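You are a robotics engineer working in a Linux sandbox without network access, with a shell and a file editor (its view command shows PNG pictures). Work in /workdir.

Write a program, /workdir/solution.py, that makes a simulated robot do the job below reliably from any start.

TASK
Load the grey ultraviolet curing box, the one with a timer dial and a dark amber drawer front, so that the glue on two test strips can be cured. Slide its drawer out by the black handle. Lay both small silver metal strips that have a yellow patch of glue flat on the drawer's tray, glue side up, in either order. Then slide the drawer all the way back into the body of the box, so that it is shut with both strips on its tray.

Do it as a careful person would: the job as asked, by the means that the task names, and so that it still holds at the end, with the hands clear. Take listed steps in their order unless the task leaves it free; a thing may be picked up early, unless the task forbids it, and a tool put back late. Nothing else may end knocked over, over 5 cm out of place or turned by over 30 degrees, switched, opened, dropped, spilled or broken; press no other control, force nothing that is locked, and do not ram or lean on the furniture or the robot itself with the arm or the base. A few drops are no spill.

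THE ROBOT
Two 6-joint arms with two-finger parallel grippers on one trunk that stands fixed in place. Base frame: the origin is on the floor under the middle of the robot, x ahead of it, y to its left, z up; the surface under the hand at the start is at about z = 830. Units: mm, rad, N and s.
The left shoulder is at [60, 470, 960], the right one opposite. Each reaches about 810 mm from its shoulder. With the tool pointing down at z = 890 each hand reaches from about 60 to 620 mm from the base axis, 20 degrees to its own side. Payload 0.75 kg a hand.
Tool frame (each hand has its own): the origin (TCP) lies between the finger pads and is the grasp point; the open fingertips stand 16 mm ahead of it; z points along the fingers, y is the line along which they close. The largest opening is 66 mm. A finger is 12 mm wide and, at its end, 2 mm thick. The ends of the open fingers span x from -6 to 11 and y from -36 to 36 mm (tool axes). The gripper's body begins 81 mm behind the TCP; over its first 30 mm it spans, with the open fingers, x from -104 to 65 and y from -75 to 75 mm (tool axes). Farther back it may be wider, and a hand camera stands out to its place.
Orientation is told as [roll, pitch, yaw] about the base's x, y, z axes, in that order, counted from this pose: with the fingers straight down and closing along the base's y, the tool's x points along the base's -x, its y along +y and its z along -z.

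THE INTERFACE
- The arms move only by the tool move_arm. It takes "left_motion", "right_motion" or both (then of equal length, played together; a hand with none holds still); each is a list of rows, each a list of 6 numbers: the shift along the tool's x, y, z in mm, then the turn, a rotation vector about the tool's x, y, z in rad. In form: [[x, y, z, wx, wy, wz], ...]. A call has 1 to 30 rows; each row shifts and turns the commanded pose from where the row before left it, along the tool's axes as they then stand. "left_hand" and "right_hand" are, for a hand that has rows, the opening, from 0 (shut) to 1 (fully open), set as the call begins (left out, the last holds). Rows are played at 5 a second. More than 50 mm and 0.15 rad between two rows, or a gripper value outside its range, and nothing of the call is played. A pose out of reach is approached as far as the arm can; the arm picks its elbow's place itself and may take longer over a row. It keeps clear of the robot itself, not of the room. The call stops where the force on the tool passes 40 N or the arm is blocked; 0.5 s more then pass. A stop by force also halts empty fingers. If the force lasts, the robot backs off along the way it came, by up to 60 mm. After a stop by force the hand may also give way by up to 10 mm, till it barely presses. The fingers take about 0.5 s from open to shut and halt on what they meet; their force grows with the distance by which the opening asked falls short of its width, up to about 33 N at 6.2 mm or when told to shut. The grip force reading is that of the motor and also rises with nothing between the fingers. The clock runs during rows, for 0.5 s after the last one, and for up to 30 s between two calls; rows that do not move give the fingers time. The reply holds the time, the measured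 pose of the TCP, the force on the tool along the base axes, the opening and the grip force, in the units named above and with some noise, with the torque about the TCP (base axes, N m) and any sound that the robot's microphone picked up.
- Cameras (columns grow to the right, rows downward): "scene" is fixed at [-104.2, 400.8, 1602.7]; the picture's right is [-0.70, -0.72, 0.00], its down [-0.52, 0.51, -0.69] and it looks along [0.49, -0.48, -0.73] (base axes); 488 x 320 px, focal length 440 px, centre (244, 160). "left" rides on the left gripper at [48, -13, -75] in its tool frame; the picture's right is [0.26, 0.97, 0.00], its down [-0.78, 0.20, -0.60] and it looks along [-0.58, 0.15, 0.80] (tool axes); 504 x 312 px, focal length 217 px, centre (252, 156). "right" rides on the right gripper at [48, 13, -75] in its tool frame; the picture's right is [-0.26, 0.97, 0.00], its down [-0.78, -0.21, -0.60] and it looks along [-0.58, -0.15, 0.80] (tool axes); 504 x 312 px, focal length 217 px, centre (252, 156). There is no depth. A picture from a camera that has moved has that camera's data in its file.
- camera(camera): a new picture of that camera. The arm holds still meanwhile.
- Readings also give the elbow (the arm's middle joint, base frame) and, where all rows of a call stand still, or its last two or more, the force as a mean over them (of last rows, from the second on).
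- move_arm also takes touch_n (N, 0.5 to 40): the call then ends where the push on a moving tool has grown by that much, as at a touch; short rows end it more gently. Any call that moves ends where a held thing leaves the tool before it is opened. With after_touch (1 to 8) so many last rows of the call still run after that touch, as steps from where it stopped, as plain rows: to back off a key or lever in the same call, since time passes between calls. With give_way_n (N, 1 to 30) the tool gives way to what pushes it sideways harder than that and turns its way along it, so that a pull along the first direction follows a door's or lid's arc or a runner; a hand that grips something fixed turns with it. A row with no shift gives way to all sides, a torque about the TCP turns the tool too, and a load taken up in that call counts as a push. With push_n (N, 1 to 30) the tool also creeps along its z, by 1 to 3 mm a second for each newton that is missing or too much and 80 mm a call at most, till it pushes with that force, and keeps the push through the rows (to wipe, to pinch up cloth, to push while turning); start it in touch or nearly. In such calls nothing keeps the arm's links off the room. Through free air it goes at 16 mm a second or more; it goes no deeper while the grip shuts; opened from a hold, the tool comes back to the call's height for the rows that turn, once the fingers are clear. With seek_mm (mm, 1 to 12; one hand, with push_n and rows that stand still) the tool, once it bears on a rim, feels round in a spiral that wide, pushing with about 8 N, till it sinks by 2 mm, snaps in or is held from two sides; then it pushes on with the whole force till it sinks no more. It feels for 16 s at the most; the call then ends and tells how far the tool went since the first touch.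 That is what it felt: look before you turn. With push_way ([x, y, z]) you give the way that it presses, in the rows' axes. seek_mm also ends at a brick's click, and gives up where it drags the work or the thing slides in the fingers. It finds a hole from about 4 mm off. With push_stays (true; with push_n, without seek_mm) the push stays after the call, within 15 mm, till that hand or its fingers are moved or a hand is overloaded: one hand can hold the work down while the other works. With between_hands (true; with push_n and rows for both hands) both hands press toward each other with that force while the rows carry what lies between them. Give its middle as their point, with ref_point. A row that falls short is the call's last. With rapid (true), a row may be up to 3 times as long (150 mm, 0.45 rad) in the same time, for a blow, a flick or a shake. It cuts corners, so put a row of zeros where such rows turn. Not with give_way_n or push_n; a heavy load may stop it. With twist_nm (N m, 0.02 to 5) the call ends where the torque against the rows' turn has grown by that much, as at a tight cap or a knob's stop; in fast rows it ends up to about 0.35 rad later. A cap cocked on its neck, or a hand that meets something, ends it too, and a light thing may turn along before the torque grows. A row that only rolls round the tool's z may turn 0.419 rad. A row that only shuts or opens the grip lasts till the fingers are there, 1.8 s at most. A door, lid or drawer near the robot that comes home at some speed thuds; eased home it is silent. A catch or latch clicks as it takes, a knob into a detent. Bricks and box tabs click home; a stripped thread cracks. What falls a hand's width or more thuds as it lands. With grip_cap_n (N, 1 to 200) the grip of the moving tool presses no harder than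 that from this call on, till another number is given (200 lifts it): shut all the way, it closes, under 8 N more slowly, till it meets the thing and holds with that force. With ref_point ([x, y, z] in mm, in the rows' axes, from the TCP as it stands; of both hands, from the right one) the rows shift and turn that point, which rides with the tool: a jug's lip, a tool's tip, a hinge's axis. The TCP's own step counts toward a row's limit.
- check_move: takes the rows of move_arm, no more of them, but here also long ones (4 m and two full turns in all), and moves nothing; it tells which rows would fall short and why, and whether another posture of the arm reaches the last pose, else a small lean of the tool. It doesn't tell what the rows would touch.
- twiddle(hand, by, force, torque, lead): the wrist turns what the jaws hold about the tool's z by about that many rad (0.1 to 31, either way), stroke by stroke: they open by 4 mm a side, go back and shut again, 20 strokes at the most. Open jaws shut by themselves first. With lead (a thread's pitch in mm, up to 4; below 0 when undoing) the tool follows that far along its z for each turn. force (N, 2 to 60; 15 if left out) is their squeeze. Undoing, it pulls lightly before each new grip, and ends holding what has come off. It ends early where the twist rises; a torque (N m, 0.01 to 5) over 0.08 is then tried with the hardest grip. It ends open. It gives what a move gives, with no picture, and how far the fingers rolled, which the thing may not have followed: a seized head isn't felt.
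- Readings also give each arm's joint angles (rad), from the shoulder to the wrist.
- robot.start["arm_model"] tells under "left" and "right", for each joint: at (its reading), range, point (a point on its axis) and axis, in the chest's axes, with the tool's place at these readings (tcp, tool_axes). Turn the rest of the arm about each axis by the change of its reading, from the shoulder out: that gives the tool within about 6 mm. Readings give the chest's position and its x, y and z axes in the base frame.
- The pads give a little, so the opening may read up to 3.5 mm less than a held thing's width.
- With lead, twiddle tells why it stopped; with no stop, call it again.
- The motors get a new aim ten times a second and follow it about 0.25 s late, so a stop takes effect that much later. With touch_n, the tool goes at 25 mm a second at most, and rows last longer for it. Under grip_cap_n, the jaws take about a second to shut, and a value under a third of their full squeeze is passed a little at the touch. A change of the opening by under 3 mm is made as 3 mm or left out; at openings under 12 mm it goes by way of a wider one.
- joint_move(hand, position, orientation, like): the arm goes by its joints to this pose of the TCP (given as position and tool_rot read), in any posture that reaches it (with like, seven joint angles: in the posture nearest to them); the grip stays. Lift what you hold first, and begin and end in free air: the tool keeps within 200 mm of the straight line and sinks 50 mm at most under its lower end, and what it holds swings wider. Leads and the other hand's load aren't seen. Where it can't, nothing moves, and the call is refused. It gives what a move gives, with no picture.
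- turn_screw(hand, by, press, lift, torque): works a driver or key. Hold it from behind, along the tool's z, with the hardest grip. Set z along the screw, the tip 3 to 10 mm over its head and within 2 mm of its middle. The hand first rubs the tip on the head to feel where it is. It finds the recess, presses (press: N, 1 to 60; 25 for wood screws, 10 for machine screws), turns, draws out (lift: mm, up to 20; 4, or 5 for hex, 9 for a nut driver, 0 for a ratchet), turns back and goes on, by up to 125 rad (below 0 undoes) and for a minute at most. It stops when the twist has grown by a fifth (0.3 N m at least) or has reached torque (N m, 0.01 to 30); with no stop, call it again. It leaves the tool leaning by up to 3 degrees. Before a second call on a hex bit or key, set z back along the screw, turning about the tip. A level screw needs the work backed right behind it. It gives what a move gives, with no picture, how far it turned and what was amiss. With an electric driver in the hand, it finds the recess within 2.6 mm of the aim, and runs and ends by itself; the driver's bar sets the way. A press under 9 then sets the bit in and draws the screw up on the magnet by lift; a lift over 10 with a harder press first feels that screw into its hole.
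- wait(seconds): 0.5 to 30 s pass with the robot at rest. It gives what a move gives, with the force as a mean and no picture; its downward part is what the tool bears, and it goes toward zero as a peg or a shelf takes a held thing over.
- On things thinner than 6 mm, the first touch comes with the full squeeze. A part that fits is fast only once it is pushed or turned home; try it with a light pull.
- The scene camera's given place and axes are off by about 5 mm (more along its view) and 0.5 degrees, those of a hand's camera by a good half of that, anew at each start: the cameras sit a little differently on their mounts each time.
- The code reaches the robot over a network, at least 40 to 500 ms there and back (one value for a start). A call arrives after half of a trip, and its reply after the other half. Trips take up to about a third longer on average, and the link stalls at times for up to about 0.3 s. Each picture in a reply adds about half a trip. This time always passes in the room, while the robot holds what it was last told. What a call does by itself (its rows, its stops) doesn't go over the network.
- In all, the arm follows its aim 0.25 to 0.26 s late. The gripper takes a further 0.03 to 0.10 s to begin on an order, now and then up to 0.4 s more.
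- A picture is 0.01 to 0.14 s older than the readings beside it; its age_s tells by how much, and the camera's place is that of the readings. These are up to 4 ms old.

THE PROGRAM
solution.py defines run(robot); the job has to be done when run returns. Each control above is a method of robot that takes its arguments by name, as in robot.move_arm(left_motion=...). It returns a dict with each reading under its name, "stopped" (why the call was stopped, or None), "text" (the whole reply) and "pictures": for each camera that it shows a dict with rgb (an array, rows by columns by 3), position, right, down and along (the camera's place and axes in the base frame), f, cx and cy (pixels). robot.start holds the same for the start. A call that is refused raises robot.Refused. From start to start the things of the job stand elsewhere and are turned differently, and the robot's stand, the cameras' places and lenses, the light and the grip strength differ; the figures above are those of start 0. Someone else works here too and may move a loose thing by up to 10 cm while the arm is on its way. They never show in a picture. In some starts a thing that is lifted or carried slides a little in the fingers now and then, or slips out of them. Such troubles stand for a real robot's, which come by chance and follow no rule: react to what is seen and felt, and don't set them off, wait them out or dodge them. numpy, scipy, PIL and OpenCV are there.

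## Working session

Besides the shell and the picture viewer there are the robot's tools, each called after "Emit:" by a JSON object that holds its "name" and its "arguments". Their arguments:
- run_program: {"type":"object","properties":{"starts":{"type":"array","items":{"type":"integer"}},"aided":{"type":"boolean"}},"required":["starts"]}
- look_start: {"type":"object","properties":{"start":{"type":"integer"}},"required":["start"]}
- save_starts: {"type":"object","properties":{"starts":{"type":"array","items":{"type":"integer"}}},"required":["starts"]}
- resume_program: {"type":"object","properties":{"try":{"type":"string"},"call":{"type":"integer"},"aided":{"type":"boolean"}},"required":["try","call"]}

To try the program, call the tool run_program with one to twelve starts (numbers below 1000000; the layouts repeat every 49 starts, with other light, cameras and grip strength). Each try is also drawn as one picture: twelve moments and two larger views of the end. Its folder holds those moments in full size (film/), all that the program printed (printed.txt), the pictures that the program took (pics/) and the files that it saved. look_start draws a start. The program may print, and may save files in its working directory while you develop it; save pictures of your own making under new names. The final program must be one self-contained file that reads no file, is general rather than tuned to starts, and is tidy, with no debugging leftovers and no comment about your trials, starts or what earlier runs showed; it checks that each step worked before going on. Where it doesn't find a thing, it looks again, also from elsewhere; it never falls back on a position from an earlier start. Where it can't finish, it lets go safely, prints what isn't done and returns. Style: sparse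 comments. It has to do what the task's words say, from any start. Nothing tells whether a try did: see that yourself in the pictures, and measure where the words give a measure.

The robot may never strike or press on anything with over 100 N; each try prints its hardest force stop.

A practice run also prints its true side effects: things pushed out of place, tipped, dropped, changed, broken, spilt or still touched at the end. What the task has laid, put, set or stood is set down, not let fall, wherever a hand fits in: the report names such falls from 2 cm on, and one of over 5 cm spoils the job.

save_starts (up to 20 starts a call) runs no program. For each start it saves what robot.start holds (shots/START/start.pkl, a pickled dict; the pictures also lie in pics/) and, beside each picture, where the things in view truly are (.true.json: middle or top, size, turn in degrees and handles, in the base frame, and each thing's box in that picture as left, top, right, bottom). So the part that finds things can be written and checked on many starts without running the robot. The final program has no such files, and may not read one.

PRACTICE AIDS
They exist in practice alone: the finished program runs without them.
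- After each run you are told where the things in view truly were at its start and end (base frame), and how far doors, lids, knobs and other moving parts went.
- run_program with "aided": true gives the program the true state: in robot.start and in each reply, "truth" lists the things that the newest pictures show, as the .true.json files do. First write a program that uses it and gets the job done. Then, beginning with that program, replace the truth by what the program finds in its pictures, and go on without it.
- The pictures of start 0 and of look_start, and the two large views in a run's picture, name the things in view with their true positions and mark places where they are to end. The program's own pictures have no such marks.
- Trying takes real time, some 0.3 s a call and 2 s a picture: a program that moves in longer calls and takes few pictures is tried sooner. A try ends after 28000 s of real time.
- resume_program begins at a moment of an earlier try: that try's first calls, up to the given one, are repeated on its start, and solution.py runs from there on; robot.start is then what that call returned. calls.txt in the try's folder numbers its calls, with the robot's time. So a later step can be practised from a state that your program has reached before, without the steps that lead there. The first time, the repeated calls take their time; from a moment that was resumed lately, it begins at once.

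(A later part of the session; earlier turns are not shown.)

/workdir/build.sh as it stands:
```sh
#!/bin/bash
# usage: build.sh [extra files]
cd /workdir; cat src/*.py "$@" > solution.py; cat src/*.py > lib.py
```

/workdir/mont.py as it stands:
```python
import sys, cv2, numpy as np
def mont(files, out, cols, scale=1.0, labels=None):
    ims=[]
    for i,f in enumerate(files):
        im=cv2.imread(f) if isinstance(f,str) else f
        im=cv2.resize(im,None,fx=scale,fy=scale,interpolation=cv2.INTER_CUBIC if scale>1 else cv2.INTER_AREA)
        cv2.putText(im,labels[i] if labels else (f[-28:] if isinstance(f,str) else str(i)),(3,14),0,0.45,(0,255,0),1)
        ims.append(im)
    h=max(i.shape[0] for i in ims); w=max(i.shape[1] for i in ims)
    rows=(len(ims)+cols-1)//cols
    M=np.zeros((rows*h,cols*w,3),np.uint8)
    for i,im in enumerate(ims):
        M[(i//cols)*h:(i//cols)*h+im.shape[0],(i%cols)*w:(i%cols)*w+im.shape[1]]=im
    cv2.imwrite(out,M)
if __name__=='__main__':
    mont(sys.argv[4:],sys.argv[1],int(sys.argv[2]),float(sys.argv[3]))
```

```bash
cd /workdir && ./build.sh && cp solution.py tmp/final_candidate1.py && python - <<'E'
import ast,re,collections
s=open('solution.py').read(); t=ast.parse(s)
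words=collections.Counter(re.findall(r'[A-Za-z_]\w*',s))
names=set()
for n in ast.walk(t):
    if isinstance(n,(ast.FunctionDef,ast.ClassDef)): names.add(n.name)
    elif isinstance(n,ast.Name) and isinstance(n.ctx,ast.Store): names.add(n.id)
    elif isinstance(n,ast.Attribute) and isinstance(n.ctx,ast.Store): names.add(n.attr)
    elif isinstance(n,ast.alias): names.add(n.asname or n.name)
    elif isinstance(n,ast.arg): names.add(n.arg)
print('once only:',[n for n in names if words[n]<2])
print(len(s.splitlines()),'lines; max',max(map(len,s.splitlines())))
E
grep -n "print(\|open(\|truth\|pickle\|import " solution.py; grep -n "#" solution.py
```

```text
once only: ['run']
1645 lines; max 119
7:import itertools
8:from dataclasses import astuple, dataclass, replace
10:import cv2
11:import numpy as np
12:from scipy.ndimage import map_coordinates
13:from scipy.optimize import least_squares
14:from scipy.spatial.transform import Rotation
1494:        def into_the_open(strip, blocks, half, skews):
1501:                yield into_the_open(strip, blocks, BARE_HALF, SLIGHT_SKEWS)
1504:                yield into_the_open(strip, blocks, COVERED_HALF, SLIGHT_SKEWS[2:-2])
1506:            yield into_the_open(strip, blocks, BARE_HALF, STRONG_SKEWS)
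1507:            yield into_the_open(strip, blocks, COVERED_HALF, np.r_[SLIGHT_SKEWS, STRONG_SKEWS])
1643:            print("Trouble:", trouble)
1645:    print("Not done: " + undone if undone else "Done: the drawer is shut with both strips on its tray.")
22:# The curing box, from the middle of the shut drawer's handle; x points into the box.
312:        # A slight inward slant sets the elbow's friction against the shoulder's.
325:            # A stall well above the surface may be friction alone, so it has to last longer.
553:# Spreads: an arm's joint offsets, their change between postures, and its camera's mount.
687:# A strip's own x runs along it, toward the glue.
1249:# From the handle: poses to look from, and stretches of bench as x, y and half their sides.
1311:    # Moving and looking
1351:    # Finding things
1447:    # The strips
1586:    # The drawer
1600:                    # Blur makes a shut drawer seem to stand out a little, so the first look sets the zero.
```

Emit:
{"name": "run_program", "arguments": {"starts": [1007,2311,3548,4720,5893,7156], "aided": false}}

```text
start 1007: the program ran to its end; ended at 406 s after 218 calls; force stops 0; side effects: none; picture: runs/029_start1007/film.png
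truly, at the start (base frame, mm): ultraviolet curing box drawer middle [687.0, 150.0, 867.0], slid to 0.0 (shut 0.0, open 200.0); glued coupon middle [565.0, -47.0, 834.0], turned 166.0 degrees; glued coupon middle [716.0, -103.0, 835.0], turned -38.0 degrees; ultraviolet curing box start button middle [597.0, 200.0, 978.0], slid to -0.0 (shut 0.0, open 3.0); ultraviolet curing box timer dial middle [590.0, 50.0, 1002.0], turned to 0.0 degrees (shut 0.0, open 160.0); ultraviolet curing box power button middle [597.0, 265.0, 978.0], slid to -0.0 (shut 0.0, open 3.0); moisture analyser power button middle [565.0, -300.0, 903.0], slid to -0.0 (shut 0.0, open 3.0); ultraviolet curing box middle [750.0, 150.0, 945.0], turned -90.0 degrees; moisture analyser lid middle [698.0, -350.0, 964.0], turned to -0.0 degrees (shut 0.0, open 85.0)
truly, at the end (base frame, mm): ultraviolet curing box drawer middle [687.0, 150.0, 867.0], slid to 0.0 (shut 0.0, open 200.0); moisture analyser power button middle [565.0, -300.0, 903.0], slid to -0.0 (shut 0.0, open 3.0); moisture analyser start button middle [565.0, -400.0, 903.0], slid to -0.0 (shut 0.0, open 3.0); sheet mould middle [577.0, 510.0, 841.0], turned -90.0 degrees; mould top plate middle [646.0, 510.0, 853.0], turned -90.0 degrees; ultraviolet curing box start button middle [598.0, 200.0, 978.0], slid to -0.0 (shut 0.0, open 3.0); moisture analyser lid middle [698.0, -350.0, 964.0], turned to -0.0 degrees (shut 0.0, open 85.0); sheet mould middle [577.0, 710.0, 841.0], turned -90.0 degrees
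truly, parts that move: ultraviolet curing box drawer slides from 0 (shut) to 200 (open) mm: 0 at the start, 0 to 200 on the way, 0 at the end; ultraviolet curing box start button slides from 0 (shut) to 3 (open) mm: -0 at the start, -0 to -0 on the way, -0 at the end; ultraviolet curing box timer dial turns from 0 (shut) to 160 (open) degrees: 0 at the start, 0 to 0 on the way, 0 at the end; ultraviolet curing box power button slides from 0 (shut) to 3 (open) mm: -0 at the start, -0 to -0 on the way, -0 at the end; moisture analyser power button slides from 0 (shut) to 3 (open) mm: -0 at the start, -0 to -0 on the way, -0 at the end; moisture analyser lid turns from 0 (shut) to 85 (open) degrees: -0 at the start, -0 to -0 on the way, -0 at the end; moisture analyser start button slides from 0 (shut) to 3 (open) mm: -0 at the start, -0 to -0 on the way, -0 at the end; sixth compounding bench drawer slides from 0 (shut) to 360 (open) mm: 0 at the start, 0 to 0 on the way, 0 at the end
Done: the drawer is shut with both strips on its tray.

start 2311: the program ran to its end; ended at 326 s after 151 calls; force stops 0; side effects: none; picture: runs/029_start2311/film.png
truly, at the start (base frame, mm): ultraviolet curing box drawer middle [587.0, 100.0, 867.0], slid to 0.0 (shut 0.0, open 200.0); glued coupon middle [359.0, -254.0, 834.0], turned 113.0 degrees; glued coupon middle [492.0, -227.0, 835.0], turned -76.0 degrees; hot press pump lever middle [513.0, 845.0, 1073.0], turned to -0.0 degrees (shut 0.0, open 28.0); sheet mould middle [477.0, 660.0, 841.0], turned -90.0 degrees; ultraviolet curing box timer dial middle [490.0, 0.0, 1002.0], turned to 0.0 degrees (shut 0.0, open 160.0); mould top plate middle [546.0, 660.0, 853.0], turned -90.0 degrees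; sheet mould middle [477.0, 460.0, 841.0], turned -90.0 degrees; mould top plate middle [546.0, 460.0, 853.0], turned -90.0 degrees; moisture analyser lid middle [598.0, -400.0, 964.0], turned to -0.0 degrees (shut 0.0, open 85.0); fifth compounding bench drawer middle [432.0, 495.0, 659.0], slid to 0.0 (shut 0.0, open 360.0); moisture analyser middle [600.0, -400.0, 905.0], turned -90.0 degrees; ultraviolet curing box middle [650.0, 100.0, 945.0], turned -90.0 degrees
truly, at the end (base frame, mm): ultraviolet curing box drawer middle [587.0, 100.0, 867.0], slid to 0.0 (shut 0.0, open 200.0); moisture analyser power button middle [465.0, -350.0, 903.0], slid to -0.0 (shut 0.0, open 3.0); moisture analyser start button middle [465.0, -450.0, 903.0], slid to -0.0 (shut 0.0, open 3.0); sheet mould middle [477.0, 460.0, 841.0], turned -90.0 degrees; mould top plate middle [546.0, 460.0, 853.0], turned -90.0 degrees; moisture analyser lid middle [598.0, -400.0, 964.0], turned to -0.0 degrees (shut 0.0, open 85.0); sheet mould middle [477.0, 660.0, 841.0], turned -90.0 degrees; mould top plate middle [546.0, 660.0, 853.0], turned -90.0 degrees; ultraviolet curing box timer dial middle [490.0, 0.0, 1002.0], turned to 0.0 degrees (shut 0.0, open 160.0); hot press pump lever middle [513.0, 845.0, 1073.0], turned to -0.0 degrees (shut 0.0, open 28.0); moisture analyser middle [600.0, -400.0, 905.0], turned -90.0 degrees; ultraviolet curing box start button middle [498.0, 150.0, 978.0], slid to -0.0 (shut 0.0, open 3.0); compression button middle [401.0, -620.0, 836.0], turned -95.0 degrees
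truly, parts that move: ultraviolet curing box drawer slides from 0 (shut) to 200 (open) mm: 0 at the start, 0 to 200 on the way, 0 at the end; hot press pump lever turns from 0 (shut) to 28 (open) degrees: -0 at the start, -0 to -0 on the way, -0 at the end; ultraviolet curing box timer dial turns from 0 (shut) to 160 (open) degrees: 0 at the start, 0 to 0 on the way, 0 at the end; moisture analyser lid turns from 0 (shut) to 85 (open) degrees: -0 at the start, -0 to -0 on the way, -0 at the end; fifth compounding bench drawer slides from 0 (shut) to 360 (open) mm: 0 at the start, 0 to 0 on the way, 0 at the end; ultraviolet curing box start button slides from 0 (shut) to 3 (open) mm: -0 at the start, -0 to -0 on the way, -0 at the end; ultraviolet curing box power button slides from 0 (shut) to 3 (open) mm: -0 at the start, -0 to -0 on the way, -0 at the end; sixth compounding bench drawer slides from 0 (shut) to 360 (open) mm: 0 at the start, 0 to 0 on the way, 0 at the end
Done: the drawer is shut with both strips on its tray.

start 3548: the program ran to its end; ended at 259 s after 116 calls; force stops 1, the hardest at 40 N; side effects: none; picture: runs/029_start3548/film.png
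truly, at the start (base frame, mm): ultraviolet curing box drawer middle [637.0, 100.0, 867.0], slid to 0.0 (shut 0.0, open 200.0); glued coupon middle [327.0, -211.0, 834.0], turned 103.0 degrees; glued coupon middle [412.0, -13.0, 835.0], turned 155.0 degrees; ultraviolet curing box timer dial middle [540.0, 0.0, 1002.0], turned to 0.0 degrees (shut 0.0, open 160.0); hot press pump lever middle [563.0, 845.0, 1073.0], turned to -0.0 degrees (shut 0.0, open 28.0); sheet mould middle [527.0, 660.0, 841.0], turned -90.0 degrees; mould top plate middle [596.0, 660.0, 853.0], turned -90.0 degrees; moisture analyser start button middle [515.0, -450.0, 903.0], slid to -0.0 (shut 0.0, open 3.0); sheet mould middle [527.0, 460.0, 841.0], turned -90.0 degrees; mould top plate middle [596.0, 460.0, 853.0], turned -90.0 degrees; moisture analyser lid middle [648.0, -400.0, 964.0], turned to -0.0 degrees (shut 0.0, open 85.0); ultraviolet curing box middle [700.0, 100.0, 945.0], turned -90.0 degrees
truly, at the end (base frame, mm): ultraviolet curing box drawer middle [637.0, 100.0, 867.0], slid to 0.0 (shut 0.0, open 200.0); moisture analyser power button middle [515.0, -350.0, 903.0], slid to -0.0 (shut 0.0, open 3.0); moisture analyser start button middle [515.0, -450.0, 903.0], slid to -0.0 (shut 0.0, open 3.0); sheet mould middle [527.0, 460.0, 841.0], turned -90.0 degrees; mould top plate middle [596.0, 460.0, 853.0], turned -90.0 degrees; sheet mould middle [527.0, 660.0, 841.0], turned -90.0 degrees; mould top plate middle [596.0, 660.0, 853.0], turned -90.0 degrees; compression button middle [400.0, -577.0, 836.0], turned -95.0 degrees; moisture analyser lid middle [648.0, -400.0, 964.0], turned to -0.0 degrees (shut 0.0, open 85.0); ultraviolet curing box timer dial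 middle [540.0, 0.0, 1002.0], turned to 0.0 degrees (shut 0.0, open 160.0); compression button middle [470.0, -577.0, 836.0], turned -90.0 degrees; ultraviolet curing box start button middle [547.0, 150.0, 978.0], slid to -0.0 (shut 0.0, open 3.0)
truly, parts that move: ultraviolet curing box drawer slides from 0 (shut) to 200 (open) mm: 0 at the start, 0 to 200 on the way, 0 at the end; ultraviolet curing box timer dial turns from 0 (shut) to 160 (open) degrees: 0 at the start, 0 to 0 on the way, 0 at the end; hot press pump lever turns from 0 (shut) to 28 (open) degrees: -0 at the start, -0 to -0 on the way, -0 at the end; moisture analyser start button slides from 0 (shut) to 3 (open) mm: -0 at the start, -0 to -0 on the way, -0 at the end; moisture analyser lid turns from 0 (shut) to 85 (open) degrees: -0 at the start, -0 to -0 on the way, -0 at the end; ultraviolet curing box start button slides from 0 (shut) to 3 (open) mm: -0 at the start, -0 to -0 on the way, -0 at the end; ultraviolet curing box power button slides from 0 (shut) to 3 (open) mm: -0 at the start, -0 to -0 on the way, -0 at the end; sixth compounding bench drawer slides from 0 (shut) to 360 (open) mm: 0 at the start, 0 to 0 on the way, 0 at the end
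Done: the drawer is shut with both strips on its tray.

start 4720: the program ran to its end; ended at 237 s after 122 calls; force stops 0; side effects: none; picture: runs/029_start4720/film.png
truly, at the start (base frame, mm): ultraviolet curing box drawer middle [637.0, 150.0, 867.0], slid to 0.0 (shut 0.0, open 200.0); glued coupon middle [334.0, -65.0, 834.0], turned 176.0 degrees; glued coupon middle [533.0, -153.0, 835.0], turned -162.0 degrees; ultraviolet curing box timer dial middle [540.0, 50.0, 1002.0], turned to 0.0 degrees (shut 0.0, open 160.0); hot press pump lever middle [563.0, 895.0, 1073.0], turned to -0.0 degrees (shut 0.0, open 28.0); moisture analyser power button middle [515.0, -300.0, 903.0], slid to -0.0 (shut 0.0, open 3.0); sheet mould middle [527.0, 710.0, 841.0], turned -90.0 degrees; mould top plate middle [596.0, 710.0, 853.0], turned -90.0 degrees; sheet mould middle [527.0, 510.0, 841.0], turned -90.0 degrees; moisture analyser start button middle [515.0, -400.0, 903.0], slid to -0.0 (shut 0.0, open 3.0); mould top plate middle [596.0, 510.0, 853.0], turned -90.0 degrees
truly, at the end (base frame, mm): ultraviolet curing box drawer middle [637.0, 150.0, 867.0], slid to 0.0 (shut 0.0, open 200.0); moisture analyser power button middle [515.0, -300.0, 903.0], slid to -0.0 (shut 0.0, open 3.0); moisture analyser start button middle [515.0, -400.0, 903.0], slid to -0.0 (shut 0.0, open 3.0); sheet mould middle [527.0, 510.0, 841.0], turned -90.0 degrees; mould top plate middle [596.0, 510.0, 853.0], turned -90.0 degrees; compression button middle [355.0, -570.0, 836.0], turned -95.0 degrees; moisture analyser lid middle [648.0, -350.0, 964.0], turned to -0.0 degrees (shut 0.0, open 85.0); ultraviolet curing box start button middle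 [548.0, 200.0, 978.0], slid to -0.0 (shut 0.0, open 3.0); sheet mould middle [527.0, 710.0, 841.0], turned -90.0 degrees; mould top plate middle [596.0, 710.0, 853.0], turned -90.0 degrees; ultraviolet curing box timer dial middle [540.0, 50.0, 1002.0], turned to 0.0 degrees (shut 0.0, open 160.0)
truly, parts that move: ultraviolet curing box drawer slides from 0 (shut) to 200 (open) mm: 0 at the start, 0 to 200 on the way, 0 at the end; ultraviolet curing box timer dial turns from 0 (shut) to 160 (open) degrees: 0 at the start, 0 to 0 on the way, 0 at the end; hot press pump lever turns from 0 (shut) to 28 (open) degrees: -0 at the start, -0 to -0 on the way, -0 at the end; moisture analyser power button slides from 0 (shut) to 3 (open) mm: -0 at the start, -0 to -0 on the way, -0 at the end; moisture analyser start button slides from 0 (shut) to 3 (open) mm: -0 at the start, -0 to -0 on the way, -0 at the end; moisture analyser lid turns from 0 (shut) to 85 (open) degrees: -0 at the start, -0 to -0 on the way, -0 at the end; ultraviolet curing box start button slides from 0 (shut) to 3 (open) mm: -0 at the start, -0 to -0 on the way, -0 at the end; ultraviolet curing box power button slides from 0 (shut) to 3 (open) mm: -0 at the start, -0 to -0 on the way, -0 at the end
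Done: the drawer is shut with both strips on its tray.

start 5893: the program ran to its end; ended at 196 s after 104 calls; force stops 0; side effects: none; picture: runs/029_start5893/film.png
truly, at the start (base frame, mm): ultraviolet curing box drawer middle [537.0, 150.0, 867.0], slid to 0.0 (shut 0.0, open 200.0); glued coupon middle [285.0, -70.0, 834.0], turned -114.0 degrees; glued coupon middle [597.0, -89.0, 835.0], turned 68.0 degrees; ultraviolet curing box power button middle [447.0, 265.0, 978.0], slid to -0.0 (shut 0.0, open 3.0); ultraviolet curing box timer dial middle [440.0, 50.0, 1002.0], turned to 0.0 degrees (shut 0.0, open 160.0); ultraviolet curing box middle [600.0, 150.0, 945.0], turned -90.0 degrees; moisture analyser power button middle [415.0, -300.0, 903.0], slid to -0.0 (shut 0.0, open 3.0); mould top plate middle [496.0, 510.0, 853.0], turned -90.0 degrees; sheet mould middle [427.0, 510.0, 841.0], turned -90.0 degrees; moisture analyser start button middle [415.0, -400.0, 903.0], slid to -0.0 (shut 0.0, open 3.0); moisture analyser lid middle [548.0, -350.0, 964.0], turned to -0.0 degrees (shut 0.0, open 85.0); moisture analyser middle [550.0, -350.0, 905.0], turned -90.0 degrees
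truly, at the end (base frame, mm): ultraviolet curing box drawer middle [537.0, 150.0, 867.0], slid to 0.0 (shut 0.0, open 200.0); moisture analyser power button middle [415.0, -300.0, 903.0], slid to -0.0 (shut 0.0, open 3.0); moisture analyser start button middle [415.0, -400.0, 903.0], slid to -0.0 (shut 0.0, open 3.0); moisture analyser lid middle [548.0, -350.0, 964.0], turned to -0.0 degrees (shut 0.0, open 85.0); mould top plate middle [496.0, 510.0, 853.0], turned -90.0 degrees; sheet mould middle [427.0, 510.0, 841.0], turned -90.0 degrees; ultraviolet curing box start button middle [447.0, 200.0, 978.0], slid to -0.0 (shut 0.0, open 3.0); moisture analyser middle [550.0, -350.0, 905.0], turned -90.0 degrees; ultraviolet curing box timer dial middle [440.0, 50.0, 1002.0], turned to 0.0 degrees (shut 0.0, open 160.0); compression button middle [398.0, -570.0, 836.0], turned -95.0 degrees
truly, parts that move: ultraviolet curing box drawer slides from 0 (shut) to 200 (open) mm: 0 at the start, 0 to 200 on the way, 0 at the end; ultraviolet curing box power button slides from 0 (shut) to 3 (open) mm: -0 at the start, -0 to -0 on the way, -0 at the end; ultraviolet curing box timer dial turns from 0 (shut) to 160 (open) degrees: 0 at the start, 0 to 0 on the way, 0 at the end; moisture analyser power button slides from 0 (shut) to 3 (open) mm: -0 at the start, -0 to -0 on the way, -0 at the end; moisture analyser start button slides from 0 (shut) to 3 (open) mm: -0 at the start, -0 to -0 on the way, -0 at the end; moisture analyser lid turns from 0 (shut) to 85 (open) degrees: -0 at the start, -0 to -0 on the way, -0 at the end; ultraviolet curing box start button slides from 0 (shut) to 3 (open) mm: -0 at the start, -0 to -0 on the way, -0 at the end; hot press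 pump lever turns from 0 (shut) to 28 (open) degrees: -0 at the start, -0 to -0 on the way, -0 at the end
Done: the drawer is shut with both strips on its tray.

start 7156: the program ran to its end; ended at 323 s after 152 calls; force stops 2, the hardest at 40 N; side effects: none; picture: runs/029_start7156/film.png
truly, at the start (base frame, mm): ultraviolet curing box drawer middle [637.0, 100.0, 867.0], slid to 0.0 (shut 0.0, open 200.0); glued coupon middle [337.0, -83.0, 834.0], turned -59.0 degrees; glued coupon middle [514.0, -232.0, 835.0], turned 99.0 degrees; ultraviolet curing box timer dial middle [540.0, 0.0, 1002.0], turned to 0.0 degrees (shut 0.0, open 160.0); sheet mould middle [527.0, 660.0, 841.0], turned -90.0 degrees; mould top plate middle [596.0, 660.0, 853.0], turned -90.0 degrees; moisture analyser start button middle [515.0, -450.0, 903.0], slid to -0.0 (shut 0.0, open 3.0); sheet mould middle [527.0, 460.0, 841.0], turned -90.0 degrees; mould top plate middle [596.0, 460.0, 853.0], turned -90.0 degrees; moisture analyser lid middle [648.0, -400.0, 964.0], turned to -0.0 degrees (shut 0.0, open 85.0)
truly, at the end (base frame, mm): ultraviolet curing box drawer middle [637.0, 100.0, 867.0], slid to 0.0 (shut 0.0, open 200.0); moisture analyser power button middle [515.0, -350.0, 903.0], slid to -0.0 (shut 0.0, open 3.0); moisture analyser start button middle [515.0, -450.0, 903.0], slid to -0.0 (shut 0.0, open 3.0); sheet mould middle [527.0, 460.0, 841.0], turned -90.0 degrees; mould top plate middle [596.0, 460.0, 853.0], turned -90.0 degrees; compression button middle [400.0, -570.0, 836.0], turned -95.0 degrees; moisture analyser lid middle [648.0, -400.0, 964.0], turned to -0.0 degrees (shut 0.0, open 85.0); ultraviolet curing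 box timer dial middle [540.0, 0.0, 1002.0], turned to 0.0 degrees (shut 0.0, open 160.0); compression button middle [470.0, -570.0, 836.0], turned -90.0 degrees; ultraviolet curing box start button middle [547.0, 150.0, 978.0], slid to -0.0 (shut 0.0, open 3.0)
truly, parts that move: ultraviolet curing box drawer slides from 0 (shut) to 200 (open) mm: 0 at the start, 0 to 200 on the way, 0 at the end; ultraviolet curing box timer dial turns from 0 (shut) to 160 (open) degrees: 0 at the start, 0 to 0 on the way, 0 at the end; moisture analyser start button slides from 0 (shut) to 3 (open) mm: -0 at the start, -0 to -0 on the way, -0 at the end; moisture analyser lid turns from 0 (shut) to 85 (open) degrees: -0 at the start, -0 to -0 on the way, -0 at the end; moisture analyser power button slides from 0 (shut) to 3 (open) mm: -0 at the start, -0 to -0 on the way, -0 at the end; ultraviolet curing box start button slides from 0 (shut) to 3 (open) mm: -0 at the start, -0 to -0 on the way, -0 at the end; ultraviolet curing box power button slides from 0 (shut) to 3 (open) mm: -0 at the start, -0 to -0 on the way, -0 at the end; sixth compounding bench drawer slides from 0 (shut) to 360 (open) mm: 0 at the start, 0 to 0 on the way, 0 at the end
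Done: the drawer is shut with both strips on its tray.
```

```bash
cd /workdir; ls runs/029_start1007 runs/029_start1007/pics | head -60 | tr '\n' ' '; head -5 runs/029_start1007/calls.txt | cut -c1-220; grep -c . runs/029_start1007/calls.txt; grep -il "left the tool" runs/029*/*.txt
```

```text
runs/029_start1007: calls.txt film film.png pics printed.txt solution.py  runs/029_start1007/pics: 000_left.json 000_left.png 000_right.json 000_right.png 000_scene.json 000_scene.png 004_left.json 004_left.png 006_left.json 006_left.png 010_right.json 010_right.png 012_right.json 012_right.png 015_right.json 015_right.png 017_right.json 017_right.png 020_right.json 020_right.png 023_right.json 023_right.png 047_right.json 047_right.png 052_left.json 052_left.png 064_left.json 064_left.png 068_right.json 068_right.png 091_right.json 091_right.png 098_left.json 098_left.png 110_left.json 110_left.png 113_right.json 113_right.png 117_right.json 117_right.png 119_right.json 119_right.png 123_right.json 123_right.png 139_right.json 139_right.png 143_right.json 143_right.png 145_right.json 145_right.png 148_right.json 1 2.5 s move_arm
2 5.9 s move_arm
3 6.0 s camera
4 8.5 s move_arm
5 8.6 s camera
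218
```

Emit:
{"name": "run_program", "arguments": {"starts": [8402,9675,12034,15781,20467,31290], "aided": false}}

```text
start 8402: the program ran to its end; ended at 240 s after 122 calls; force stops 0; side effects: none; picture: runs/030_start8402/film.png
truly, at the start (base frame, mm): ultraviolet curing box drawer middle [687.0, 100.0, 867.0], slid to 0.0 (shut 0.0, open 200.0); glued coupon middle [433.0, -247.0, 834.0], turned -67.0 degrees; glued coupon middle [504.0, -33.0, 835.0], turned -100.0 degrees; hot press pump lever middle [613.0, 845.0, 1073.0], turned to -0.0 degrees (shut 0.0, open 28.0); ultraviolet curing box timer dial middle [590.0, 0.0, 1002.0], turned to 0.0 degrees (shut 0.0, open 160.0); sheet mould middle [577.0, 660.0, 841.0], turned -90.0 degrees; mould top plate middle [646.0, 660.0, 853.0], turned -90.0 degrees; moisture analyser power button middle [565.0, -350.0, 903.0], slid to -0.0 (shut 0.0, open 3.0)
truly, at the end (base frame, mm): ultraviolet curing box drawer middle [687.0, 100.0, 867.0], slid to 0.0 (shut 0.0, open 200.0); moisture analyser power button middle [565.0, -350.0, 903.0], slid to -0.0 (shut 0.0, open 3.0); moisture analyser start button middle [565.0, -450.0, 903.0], slid to -0.0 (shut 0.0, open 3.0); sheet mould middle [577.0, 460.0, 841.0], turned -90.0 degrees; mould top plate middle [646.0, 460.0, 853.0], turned -90.0 degrees; sheet mould middle [577.0, 660.0, 841.0], turned -90.0 degrees; mould top plate middle [646.0, 660.0, 853.0], turned -90.0 degrees; compression button middle [400.0, -620.0, 836.0], turned -95.0 degrees; ultraviolet curing box timer dial middle [590.0, 0.0, 1002.0], turned to 0.0 degrees (shut 0.0, open 160.0); moisture analyser lid middle [698.0, -400.0, 964.0], turned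 to -0.0 degrees (shut 0.0, open 85.0)
truly, parts that move: ultraviolet curing box drawer slides from 0 (shut) to 200 (open) mm: 0 at the start, 0 to 200 on the way, 0 at the end; hot press pump lever turns from 0 (shut) to 28 (open) degrees: -0 at the start, -0 to -0 on the way, -0 at the end; ultraviolet curing box timer dial turns from 0 (shut) to 160 (open) degrees: 0 at the start, 0 to 0 on the way, 0 at the end; moisture analyser power button slides from 0 (shut) to 3 (open) mm: -0 at the start, -0 to -0 on the way, -0 at the end; moisture analyser lid turns from 0 (shut) to 85 (open) degrees: -0 at the start, -0 to -0 on the way, -0 at the end; ultraviolet curing box start button slides from 0 (shut) to 3 (open) mm: -0 at the start, -0 to -0 on the way, -0 at the end; ultraviolet curing box power button slides from 0 (shut) to 3 (open) mm: -0 at the start, -0 to -0 on the way, -0 at the end; moisture analyser start button slides from 0 (shut) to 3 (open) mm: -0 at the start, -0 to -0 on the way, -0 at the end
Done: the drawer is shut with both strips on its tray.

start 9675: the program ran to its end; ended at 222 s after 120 calls; force stops 0; side effects: none; picture: runs/030_start9675/film.png
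truly, at the start (base frame, mm): ultraviolet curing box drawer middle [687.0, 150.0, 867.0], slid to 0.0 (shut 0.0, open 200.0); glued coupon middle [432.0, -32.0, 834.0], turned -75.0 degrees; glued coupon middle [448.0, -147.0, 835.0], turned 76.0 degrees; ultraviolet curing box power button middle [597.0, 265.0, 978.0], slid to -0.0 (shut 0.0, open 3.0); ultraviolet curing box start button middle [597.0, 200.0, 978.0], slid to -0.0 (shut 0.0, open 3.0); ultraviolet curing box timer dial middle [590.0, 50.0, 1002.0], turned to 0.0 degrees (shut 0.0, open 160.0); moisture analyser power button middle [565.0, -300.0, 903.0], slid to -0.0 (shut 0.0, open 3.0); ultraviolet curing box middle [750.0, 150.0, 945.0], turned -90.0 degrees; sheet mould middle [577.0, 510.0, 841.0], turned -90.0 degrees; mould top plate middle [646.0, 510.0, 853.0], turned -90.0 degrees
truly, at the end (base frame, mm): ultraviolet curing box drawer middle [687.0, 150.0, 867.0], slid to 0.0 (shut 0.0, open 200.0); moisture analyser power button middle [565.0, -300.0, 903.0], slid to -0.0 (shut 0.0, open 3.0); moisture analyser start button middle [565.0, -400.0, 903.0], slid to -0.0 (shut 0.0, open 3.0); compression button middle [382.0, -570.0, 836.0], turned -95.0 degrees; sheet mould middle [577.0, 510.0, 841.0], turned -90.0 degrees; mould top plate middle [646.0, 510.0, 853.0], turned -90.0 degrees; ultraviolet curing box start button middle [597.0, 200.0, 978.0], slid to -0.0 (shut 0.0, open 3.0); moisture analyser lid middle [698.0, -350.0, 964.0], turned to -0.0 degrees (shut 0.0, open 85.0); sheet mould middle [577.0, 710.0, 841.0], turned -90.0 degrees
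truly, parts that move: ultraviolet curing box drawer slides from 0 (shut) to 200 (open) mm: 0 at the start, 0 to 200 on the way, 0 at the end; ultraviolet curing box power button slides from 0 (shut) to 3 (open) mm: -0 at the start, -0 to -0 on the way, -0 at the end; ultraviolet curing box start button slides from 0 (shut) to 3 (open) mm: -0 at the start, -0 to -0 on the way, -0 at the end; ultraviolet curing box timer dial turns from 0 (shut) to 160 (open) degrees: 0 at the start, 0 to 0 on the way, 0 at the end; moisture analyser power button slides from 0 (shut) to 3 (open) mm: -0 at the start, -0 to -0 on the way, -0 at the end; moisture analyser lid turns from 0 (shut) to 85 (open) degrees: -0 at the start, -0 to -0 on the way, -0 at the end; moisture analyser start button slides from 0 (shut) to 3 (open) mm: -0 at the start, -0 to -0 on the way, -0 at the end; sixth compounding bench drawer slides from 0 (shut) to 360 (open) mm: 0 at the start, 0 to 0 on the way, 0 at the end
Done: the drawer is shut with both strips on its tray.

start 12034: the program ran to its end; ended at 195 s after 98 calls; force stops 0; side effects: none; picture: runs/030_start12034/film.png
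truly, at the start (base frame, mm): ultraviolet curing box drawer middle [587.0, 150.0, 867.0], slid to 0.0 (shut 0.0, open 200.0); glued coupon middle [466.0, -125.0, 834.0], turned -132.0 degrees; glued coupon middle [339.0, -160.0, 835.0], turned -65.0 degrees; ultraviolet curing box start button middle [497.0, 200.0, 978.0], slid to -0.0 (shut 0.0, open 3.0); ultraviolet curing box power button middle [497.0, 265.0, 978.0], slid to -0.0 (shut 0.0, open 3.0); ultraviolet curing box timer dial middle [490.0, 50.0, 1002.0], turned to 0.0 degrees (shut 0.0, open 160.0); ultraviolet curing box middle [650.0, 150.0, 945.0], turned -90.0 degrees; moisture analyser lid middle [598.0, -350.0, 964.0], turned to -0.0 degrees (shut 0.0, open 85.0)
truly, at the end (base frame, mm): ultraviolet curing box drawer middle [587.0, 150.0, 867.0], slid to 0.0 (shut 0.0, open 200.0); moisture analyser power button middle [465.0, -300.0, 903.0], slid to -0.0 (shut 0.0, open 3.0); moisture analyser start button middle [465.0, -400.0, 903.0], slid to -0.0 (shut 0.0, open 3.0); sheet mould middle [477.0, 510.0, 841.0], turned -90.0 degrees; mould top plate middle [546.0, 510.0, 853.0], turned -90.0 degrees; moisture analyser lid middle [598.0, -350.0, 964.0], turned to -0.0 degrees (shut 0.0, open 85.0); compression button middle [350.0, -523.0, 836.0], turned -95.0 degrees; ultraviolet curing box start button middle [498.0, 200.0, 978.0], slid to -0.0 (shut 0.0, open 3.0); sheet mould middle [477.0, 710.0, 841.0], turned -90.0 degrees; mould top plate middle [546.0, 710.0, 853.0], turned -90.0 degrees; moisture analyser middle [600.0, -350.0, 905.0], turned -90.0 degrees; ultraviolet curing box timer dial middle [490.0, 50.0, 1002.0], turned to 0.0 degrees (shut 0.0, open 160.0)
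truly, parts that move: ultraviolet curing box drawer slides from 0 (shut) to 200 (open) mm: 0 at the start, 0 to 200 on the way, 0 at the end; ultraviolet curing box start button slides from 0 (shut) to 3 (open) mm: -0 at the start, -0 to -0 on the way, -0 at the end; ultraviolet curing box power button slides from 0 (shut) to 3 (open) mm: -0 at the start, -0 to -0 on the way, -0 at the end; ultraviolet curing box timer dial turns from 0 (shut) to 160 (open) degrees: 0 at the start, 0 to 0 on the way, 0 at the end; moisture analyser lid turns from 0 (shut) to 85 (open) degrees: -0 at the start, -0 to -0 on the way, -0 at the end; sixth compounding bench drawer slides from 0 (shut) to 360 (open) mm: 0 at the start, 0 to 0 on the way, 0 at the end; moisture analyser power button slides from 0 (shut) to 3 (open) mm: -0 at the start, -0 to -0 on the way, -0 at the end; hot press pump lever turns from 0 (shut) to 28 (open) degrees: -0 at the start, -0 to -0 on the way, -0 at the end
Done: the drawer is shut with both strips on its tray.

start 15781: the program ran to its end; ended at 236 s after 124 calls; force stops 0; side effects: none; picture: runs/030_start15781/film.png
truly, at the start (base frame, mm): ultraviolet curing box drawer middle [587.0, 100.0, 867.0], slid to 0.0 (shut 0.0, open 200.0); glued coupon middle [607.0, -124.0, 834.0], turned 132.0 degrees; glued coupon middle [697.0, -151.0, 835.0], turned 90.0 degrees; ultraviolet curing box timer dial middle [490.0, 0.0, 1002.0], turned to 0.0 degrees (shut 0.0, open 160.0); ultraviolet curing box start button middle [497.0, 150.0, 978.0], slid to -0.0 (shut 0.0, open 3.0); ultraviolet curing box power button middle [497.0, 215.0, 978.0], slid to -0.0 (shut 0.0, open 3.0); moisture analyser power button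 middle [465.0, -350.0, 903.0], slid to -0.0 (shut 0.0, open 3.0); ultraviolet curing box middle [650.0, 100.0, 945.0], turned -90.0 degrees; moisture analyser lid middle [598.0, -400.0, 964.0], turned to -0.0 degrees (shut 0.0, open 85.0); sheet mould middle [477.0, 460.0, 841.0], turned -90.0 degrees; mould top plate middle [546.0, 460.0, 853.0], turned -90.0 degrees; moisture analyser middle [600.0, -400.0, 905.0], turned -90.0 degrees
truly, at the end (base frame, mm): ultraviolet curing box drawer middle [587.0, 100.0, 867.0], slid to 0.0 (shut 0.0, open 200.0); moisture analyser power button middle [465.0, -350.0, 903.0], slid to -0.0 (shut 0.0, open 3.0); moisture analyser start button middle [465.0, -450.0, 903.0], slid to -0.0 (shut 0.0, open 3.0); sheet mould middle [477.0, 460.0, 841.0], turned -90.0 degrees; mould top plate middle [546.0, 460.0, 853.0], turned -90.0 degrees; moisture analyser lid middle [598.0, -400.0, 964.0], turned to -0.0 degrees (shut 0.0, open 85.0); sheet mould middle [477.0, 660.0, 841.0], turned -90.0 degrees; mould top plate middle [546.0, 660.0, 853.0], turned -90.0 degrees; ultraviolet curing box timer dial middle [490.0, 0.0, 1002.0], turned to 0.0 degrees (shut 0.0, open 160.0); hot press pump lever middle [513.0, 845.0, 1073.0], turned to -0.0 degrees (shut 0.0, open 28.0); moisture analyser middle [600.0, -400.0, 905.0], turned -90.0 degrees; ultraviolet curing box start button middle [497.0, 150.0, 978.0], slid to -0.0 (shut 0.0, open 3.0)
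truly, parts that move: ultraviolet curing box drawer slides from 0 (shut) to 200 (open) mm: 0 at the start, 0 to 200 on the way, 0 at the end; ultraviolet curing box timer dial turns from 0 (shut) to 160 (open) degrees: 0 at the start, 0 to 0 on the way, 0 at the end; ultraviolet curing box start button slides from 0 (shut) to 3 (open) mm: -0 at the start, -0 to -0 on the way, -0 at the end; ultraviolet curing box power button slides from 0 (shut) to 3 (open) mm: -0 at the start, -0 to -0 on the way, -0 at the end; moisture analyser power button slides from 0 (shut) to 3 (open) mm: -0 at the start, -0 to -0 on the way, -0 at the end; moisture analyser lid turns from 0 (shut) to 85 (open) degrees: -0 at the start, -0 to -0 on the way, -0 at the end; hot press pump lever turns from 0 (shut) to 28 (open) degrees: -0 at the start, -0 to -0 on the way, -0 at the end; moisture analyser start button slides from 0 (shut) to 3 (open) mm: -0 at the start, -0 to -0 on the way, -0 at the end
Done: the drawer is shut with both strips on its tray.

start 20467: the program ran to its end; ended at 283 s after 148 calls; force stops 0; side effects: none; picture: runs/030_start20467/film.png
truly, at the start (base frame, mm): ultraviolet curing box drawer middle [687.0, 150.0, 867.0], slid to 0.0 (shut 0.0, open 200.0); glued coupon middle [461.0, 19.0, 834.0], turned 148.0 degrees; glued coupon middle [561.0, -58.0, 835.0], turned -98.0 degrees; ultraviolet curing box timer dial middle [590.0, 50.0, 1002.0], turned to 0.0 degrees (shut 0.0, open 160.0); ultraviolet curing box start button middle [597.0, 200.0, 978.0], slid to -0.0 (shut 0.0, open 3.0); ultraviolet curing box power button middle [597.0, 265.0, 978.0], slid to -0.0 (shut 0.0, open 3.0); moisture analyser start button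 middle [565.0, -400.0, 903.0], slid to -0.0 (shut 0.0, open 3.0); moisture analyser lid middle [698.0, -350.0, 964.0], turned to -0.0 degrees (shut 0.0, open 85.0)
truly, at the end (base frame, mm): ultraviolet curing box drawer middle [687.0, 150.0, 867.0], slid to 0.0 (shut 0.0, open 200.0); moisture analyser power button middle [565.0, -300.0, 903.0], slid to -0.0 (shut 0.0, open 3.0); moisture analyser start button middle [565.0, -400.0, 903.0], slid to -0.0 (shut 0.0, open 3.0); compression button middle [418.0, -570.0, 836.0], turned -95.0 degrees; sheet mould middle [577.0, 510.0, 841.0], turned -90.0 degrees; mould top plate middle [646.0, 510.0, 853.0], turned -90.0 degrees; compression button middle [488.0, -570.0, 836.0], turned -90.0 degrees; moisture analyser lid middle [698.0, -350.0, 964.0], turned to -0.0 degrees (shut 0.0, open 85.0); ultraviolet curing box start button middle [598.0, 200.0, 978.0], slid to -0.0 (shut 0.0, open 3.0)
truly, parts that move: ultraviolet curing box drawer slides from 0 (shut) to 200 (open) mm: 0 at the start, 0 to 200 on the way, 0 at the end; ultraviolet curing box timer dial turns from 0 (shut) to 160 (open) degrees: 0 at the start, 0 to 0 on the way, 0 at the end; ultraviolet curing box start button slides from 0 (shut) to 3 (open) mm: -0 at the start, -0 to -0 on the way, -0 at the end; ultraviolet curing box power button slides from 0 (shut) to 3 (open) mm: -0 at the start, -0 to -0 on the way, -0 at the end; moisture analyser start button slides from 0 (shut) to 3 (open) mm: -0 at the start, -0 to -0 on the way, -0 at the end; moisture analyser lid turns from 0 (shut) to 85 (open) degrees: -0 at the start, -0 to -0 on the way, -0 at the end; moisture analyser power button slides from 0 (shut) to 3 (open) mm: -0 at the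 start, -0 to -0 on the way, -0 at the end; sixth compounding bench drawer slides from 0 (shut) to 360 (open) mm: 0 at the start, 0 to 0 on the way, 0 at the end
Done: the drawer is shut with both strips on its tray.

start 31290: the program ran to its end; ended at 263 s after 148 calls; force stops 0; side effects: none; picture: runs/030_start31290/film.png
truly, at the start (base frame, mm): ultraviolet curing box drawer middle [637.0, 150.0, 867.0], slid to 0.0 (shut 0.0, open 200.0); glued coupon middle [594.0, -205.0, 834.0], turned 19.0 degrees; glued coupon middle [664.0, -82.0, 835.0], turned 17.0 degrees; hot press pump lever middle [563.0, 895.0, 1073.0], turned to -0.0 degrees (shut 0.0, open 28.0); ultraviolet curing box timer dial middle [540.0, 50.0, 1002.0], turned to 0.0 degrees (shut 0.0, open 160.0); sheet mould middle [527.0, 710.0, 841.0], turned -90.0 degrees; mould top plate middle [596.0, 710.0, 853.0], turned -90.0 degrees; moisture analyser power button middle [515.0, -300.0, 903.0], slid to -0.0 (shut 0.0, open 3.0); sheet mould middle [527.0, 510.0, 841.0], turned -90.0 degrees; mould top plate middle [596.0, 510.0, 853.0], turned -90.0 degrees; moisture analyser start button middle [515.0, -400.0, 903.0], slid to -0.0 (shut 0.0, open 3.0)
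truly, at the end (base frame, mm): ultraviolet curing box drawer middle [637.0, 150.0, 867.0], slid to 0.0 (shut 0.0, open 200.0); moisture analyser power button middle [515.0, -300.0, 903.0], slid to -0.0 (shut 0.0, open 3.0); moisture analyser start button middle [515.0, -400.0, 903.0], slid to -0.0 (shut 0.0, open 3.0); sheet mould middle [527.0, 510.0, 841.0], turned -90.0 degrees; mould top plate middle [596.0, 510.0, 853.0], turned -90.0 degrees; moisture analyser lid middle [648.0, -350.0, 964.0], turned to -0.0 degrees (shut 0.0, open 85.0); ultraviolet curing box start button middle [548.0, 200.0, 978.0], slid to -0.0 (shut 0.0, open 3.0); sheet mould middle [527.0, 710.0, 841.0], turned -90.0 degrees; mould top plate middle [596.0, 710.0, 853.0], turned -90.0 degrees; ultraviolet curing box timer dial middle [540.0, 50.0, 1002.0], turned to 0.0 degrees (shut 0.0, open 160.0)
truly, parts that move: ultraviolet curing box drawer slides from 0 (shut) to 200 (open) mm: 0 at the start, 0 to 200 on the way, 0 at the end; hot press pump lever turns from 0 (shut) to 28 (open) degrees: -0 at the start, -0 to -0 on the way, -0 at the end; ultraviolet curing box timer dial turns from 0 (shut) to 160 (open) degrees: 0 at the start, 0 to 0 on the way, 0 at the end; moisture analyser power button slides from 0 (shut) to 3 (open) mm: -0 at the start, -0 to -0 on the way, -0 at the end; moisture analyser start button slides from 0 (shut) to 3 (open) mm: -0 at the start, -0 to -0 on the way, -0 at the end; moisture analyser lid turns from 0 (shut) to 85 (open) degrees: -0 at the start, -0 to -0 on the way, -0 at the end; ultraviolet curing box start button slides from 0 (shut) to 3 (open) mm: -0 at the start, -0 to -0 on the way, -0 at the end; ultraviolet curing box power button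 slides from 0 (shut) to 3 (open) mm: -0 at the start, -0 to -0 on the way, -0 at the end
Done: the drawer is shut with both strips on its tray.
```

```bash
cd /workdir && cmp solution.py tmp/final_candidate1.py && echo same && cat tmp/mont.py && for d in runs/029_start* runs/030_start*; do echo "== $d"; ls $d; ls $d/pics | grep -c png; cat $d/printed.txt | tail -15; done
```

```text
samecat: tmp/mont.py: No such file or directory
```

```bash
cd /workdir && d=runs/029_start1007; ls $d/pics | grep png | tr '\n' ' '; echo; head -30 $d/calls.txt; grep -n "^def \|^class \|    def " solution.py
```

```text
000_left.png 000_right.png 000_scene.png 004_left.png 006_left.png 010_right.png 012_right.png 015_right.png 017_right.png 020_right.png 023_right.png 047_right.png 052_left.png 064_left.png 068_right.png 091_right.png 098_left.png 110_left.png 113_right.png 117_right.png 119_right.png 123_right.png 139_right.png 143_right.png 145_right.png 148_right.png 152_right.png 154_right.png 170_right.png 174_right.png 176_right.png 180_right.png 193_right.png 197_right.png 201_left.png 211_left.png 214_right.png 239_right.png 245_left.png 255_left.png 
1 2.5 s move_arm
2 5.9 s move_arm
3 6.0 s camera
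4 8.5 s move_arm
5 8.6 s camera
6 11.7 s move_arm
7 14.3 s move_arm
8 14.4 s camera
9 16.6 s move_arm
10 16.7 s camera
11 19.6 s move_arm
12 19.6 s camera
13 24.5 s move_arm
14 24.6 s camera
15 27.6 s move_arm
16 27.7 s camera
17 31.0 s move_arm
18 31.1 s camera
19 33.2 s move_arm
20 34.4 s move_arm
21 35.6 s move_arm
22 37.2 s move_arm
23 38.4 s move_arm
24 39.6 s move_arm
25 40.8 s move_arm
26 42.4 s move_arm
27 44.2 s move_arm
28 46.2 s move_arm
29 47.4 s move_arm
30 49.0 s move_arm
28:class Stuck(Exception):
32:def wrap(angle):
36:def turn(angle, i, j):
45:def rot_z(angle):
49:def rot_y(angle):
53:def rot_vec(vector):
57:def heading(angle):
61:def tool_frame(pose):
68:def shifted(pose, offset):
72:def raised(pose, height):
76:def backed_off(pose, distance):
81:def span(a, b):
87:def between(a, b, step):
93:class Place:
101:    def origin(self):
104:    def to_base(self, points):
107:    def to_own(self, points):
110:    def moved(self, shift):
113:    def turned(self, angle, pivot):
117:    def distance(self, other):
120:    def matches(self, other):
123:    def pose(self, x, y, z, azimuth, tilt, spin=0.0):
127:class Arm:
136:    def __init__(self, robot, name):
164:    def links(self, q):
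174:    def forward(self, q):
177:    def inverse(self, tcp, axes):
191:    def joint_axes(self, q):
199:    def solve(self, poses):
203:    def ease(self, q):
209:    def bearing(self, point):
213:    def joints(self):
217:    def width(self):
221:    def tip(self):
226:    def pose(self):
232:    def dead_band(self, q):
238:    def play(self, commands, opening=None):
260:    def follow(self, poses, opening=None, free=True):
276:    def attempt(self, poses, opening, free):
296:    def settle(self, pose):
310:    def touch_down(self, pose):
331:    def grip(self, opening):
338:class View:
344:    def __init__(self, picture, arm=None):
370:    def finger_mask(self):
378:    def camera(self, offsets=None, mount=None):
388:    def project(self, points, eye=None):
393:    def ray_to(self, point):
397:    def on_level(self, pixels, z, eye=None):
406:    def sample(image, pixels, outside=None):
412:    def covered(self, pixels):
415:    def blobs(self, colour, level, least=5):
422:    def contrast(self, edges, eye, step, cap, masked=True):
433:    def match(self, edges, eye, radius, masked=True, least=0.04):
460:    def misfit(self, points, match, eye):
466:class Edges:
474:    def line(cls, a, b, inside, colour, count):
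483:    def join(cls, parts):
488:    def polygon(cls, corners, colour, counts):
493:    def placed(self, place):
498:def robust_fit(residuals, start, scale):
502:def finger_edges(arm, width):
515:def fit_mount(view):
520:    def eye(shift):
523:    def refined(shift):
535:def upright(x, y0, y1, z0, z1):
539:def disc(x, y, z, radius):
560:def front(opening):
564:def lock_on(view, edges, eye, radii=(12, 8, 5, 3, 2)):
566:    def moved(x):
580:def convincing(view, edges, count, eye):
585:def find_box(view, model):
594:                def residuals(x):
613:def sight_box(view, box, model):
625:def calibrate(box, arms, views):
629:    def unpack(x):
633:    def residuals(x):
654:def drawer_place(box, opening):
658:def drawer_opening(view, box, expected):
662:    def eye(x):
665:    def edges(x):
668:    def fitted(opening):
694:def on_tray(strip):
698:def slab_outline(eye, x0, x1, half, z0, z1, colour, counts):
709:def strip_edges(eye, shade, glue_top=7.8):
715:def patches(view, colour, threshold, z, widths, lengths):
726:def glue_patches(view, level):
730:def fit_strip(view, guess, shade, radii):
736:    def points(x):
753:def strip_at(view, patch, level, expected):
779:class Block:
787:    def distance(self, points):
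798:def box_blocks(box, opening):
808:def analyser_blocks(button):
815:def strip_block(strip):
819:def glue_block(strip):
823:def in_sight(blocks, eye, points):
829:def hand_spheres(opening):
843:class Room:
846:    def __init__(self, arm, blocks, opening, load=None):
852:    def gaps(self, poses):
868:    def clearance(self, poses):
871:    def detours(self, start, goal):
883:    def route(self, start, goal):
887:        def roomy(poses):
891:        def passable(a, b):
909:    def viewpoints(self, points, distance, earlier):
943:class Move:
952:    def find_way(self, arm, blocks, held):
962:    def suits(self, arm, strip):
965:    def start_for(self, strip):
970:    def let_go_at(self, pose, level):
976:def pinch_poses(arm, places, half):
987:def touch_scores(arm, blocks, poses, opening, turn_limit=np.pi):
1001:class Spots:
1004:    def __init__(self, arm, blocks, places, opening=PINCH_OPENING, turn_limit=155 * DEG, half=BARE_HALF):
1008:    def best(self):
1011:    def keep(self, wanted, bonus):
1019:def tray_room(drawer, strip):
1025:def apart(places, others):
1032:def tray_spots(arm, blocks, drawer, laid):
1048:def lies_free(blocks, places, room=16):
1054:def grasps(arm, blocks, strip, half, skews):
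1065:def carries(arm, blocks, strip, spots, grasp=None):
1083:def restage(arm, blocks, open_blocks, box, strip, tray, half, skews):
1103:def hook(arm, blocks, box, strip):
1115:def press(arm, blocks, box, strip):
1123:def drags(arm, blocks, box, strip, contacts, azimuths, steps):
1153:class Scene:
1164:    def drawer(self):
1167:    def slid(self, opening):
1173:    def with_box(self, box):
1175:        def carried(strip):
1180:    def fixtures(self):
1190:    def blocks(self, without=None):
1193:    def stowed(self, strip):
1196:    def knows(self, strip):
1199:    def forget(self, strip):
1202:    def notice_analyser(self, view):
1211:    def notice_strips(self, view):
1235:    def next_hint(self, checked):
1242:def degrees(*poses):
1265:def rectangle(half_x, half_y):
1269:class Job:
1272:    def __init__(self, robot):
1283:    def do(self):
1295:    def finish(self):
1304:    def undone(self):
1313:    def go(self, arm, pose, opening=FULL_OPENING):
1322:    def travel(self, arm, pose, opening, blocks):
1334:    def park(self, arm):
1339:    def picture(self, arm):
1342:    def view_of(self, arm, points, distance, earlier):
1353:    def search_box(self):
1362:    def locate_box(self):
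1379:    def box_moved(self):
1388:    def locate_analyser(self):
1399:    def strip_near(self, view, point):
1406:    def inspect(self, point, arms, earlier=()):
1415:    def locate_strips(self):
1438:    def confirm_strips(self):
1449:    def uncover(self, trouble):
1455:    def advance(self):
1478:    def handy(self, strip, opened):
1484:    def moves(self, strips, opened, last_resort):
1489:        def cases(*slacks):
1494:        def into_the_open(strip, blocks, half, skews):
1511:    def shift(self, arm, move):
1534:    def withdraw(self, arm, pressed):
1540:    def drag(self, arm, move, start):
1553:    def holds_strip(self, arm):
1556:    def carry(self, arm, move, start):
1574:    def level_under(self, arm):
1578:    def let_go(self, arm):
1588:    def drawer_at(self, goal):
1591:    def handle_pose(self):
1594:    def see_drawer(self):
1608:    def slide_drawer(self, goal):
1619:    def pull(self, arm, goal):
1632:    def leave_handle(self, arm):
1637:def run(robot):
```

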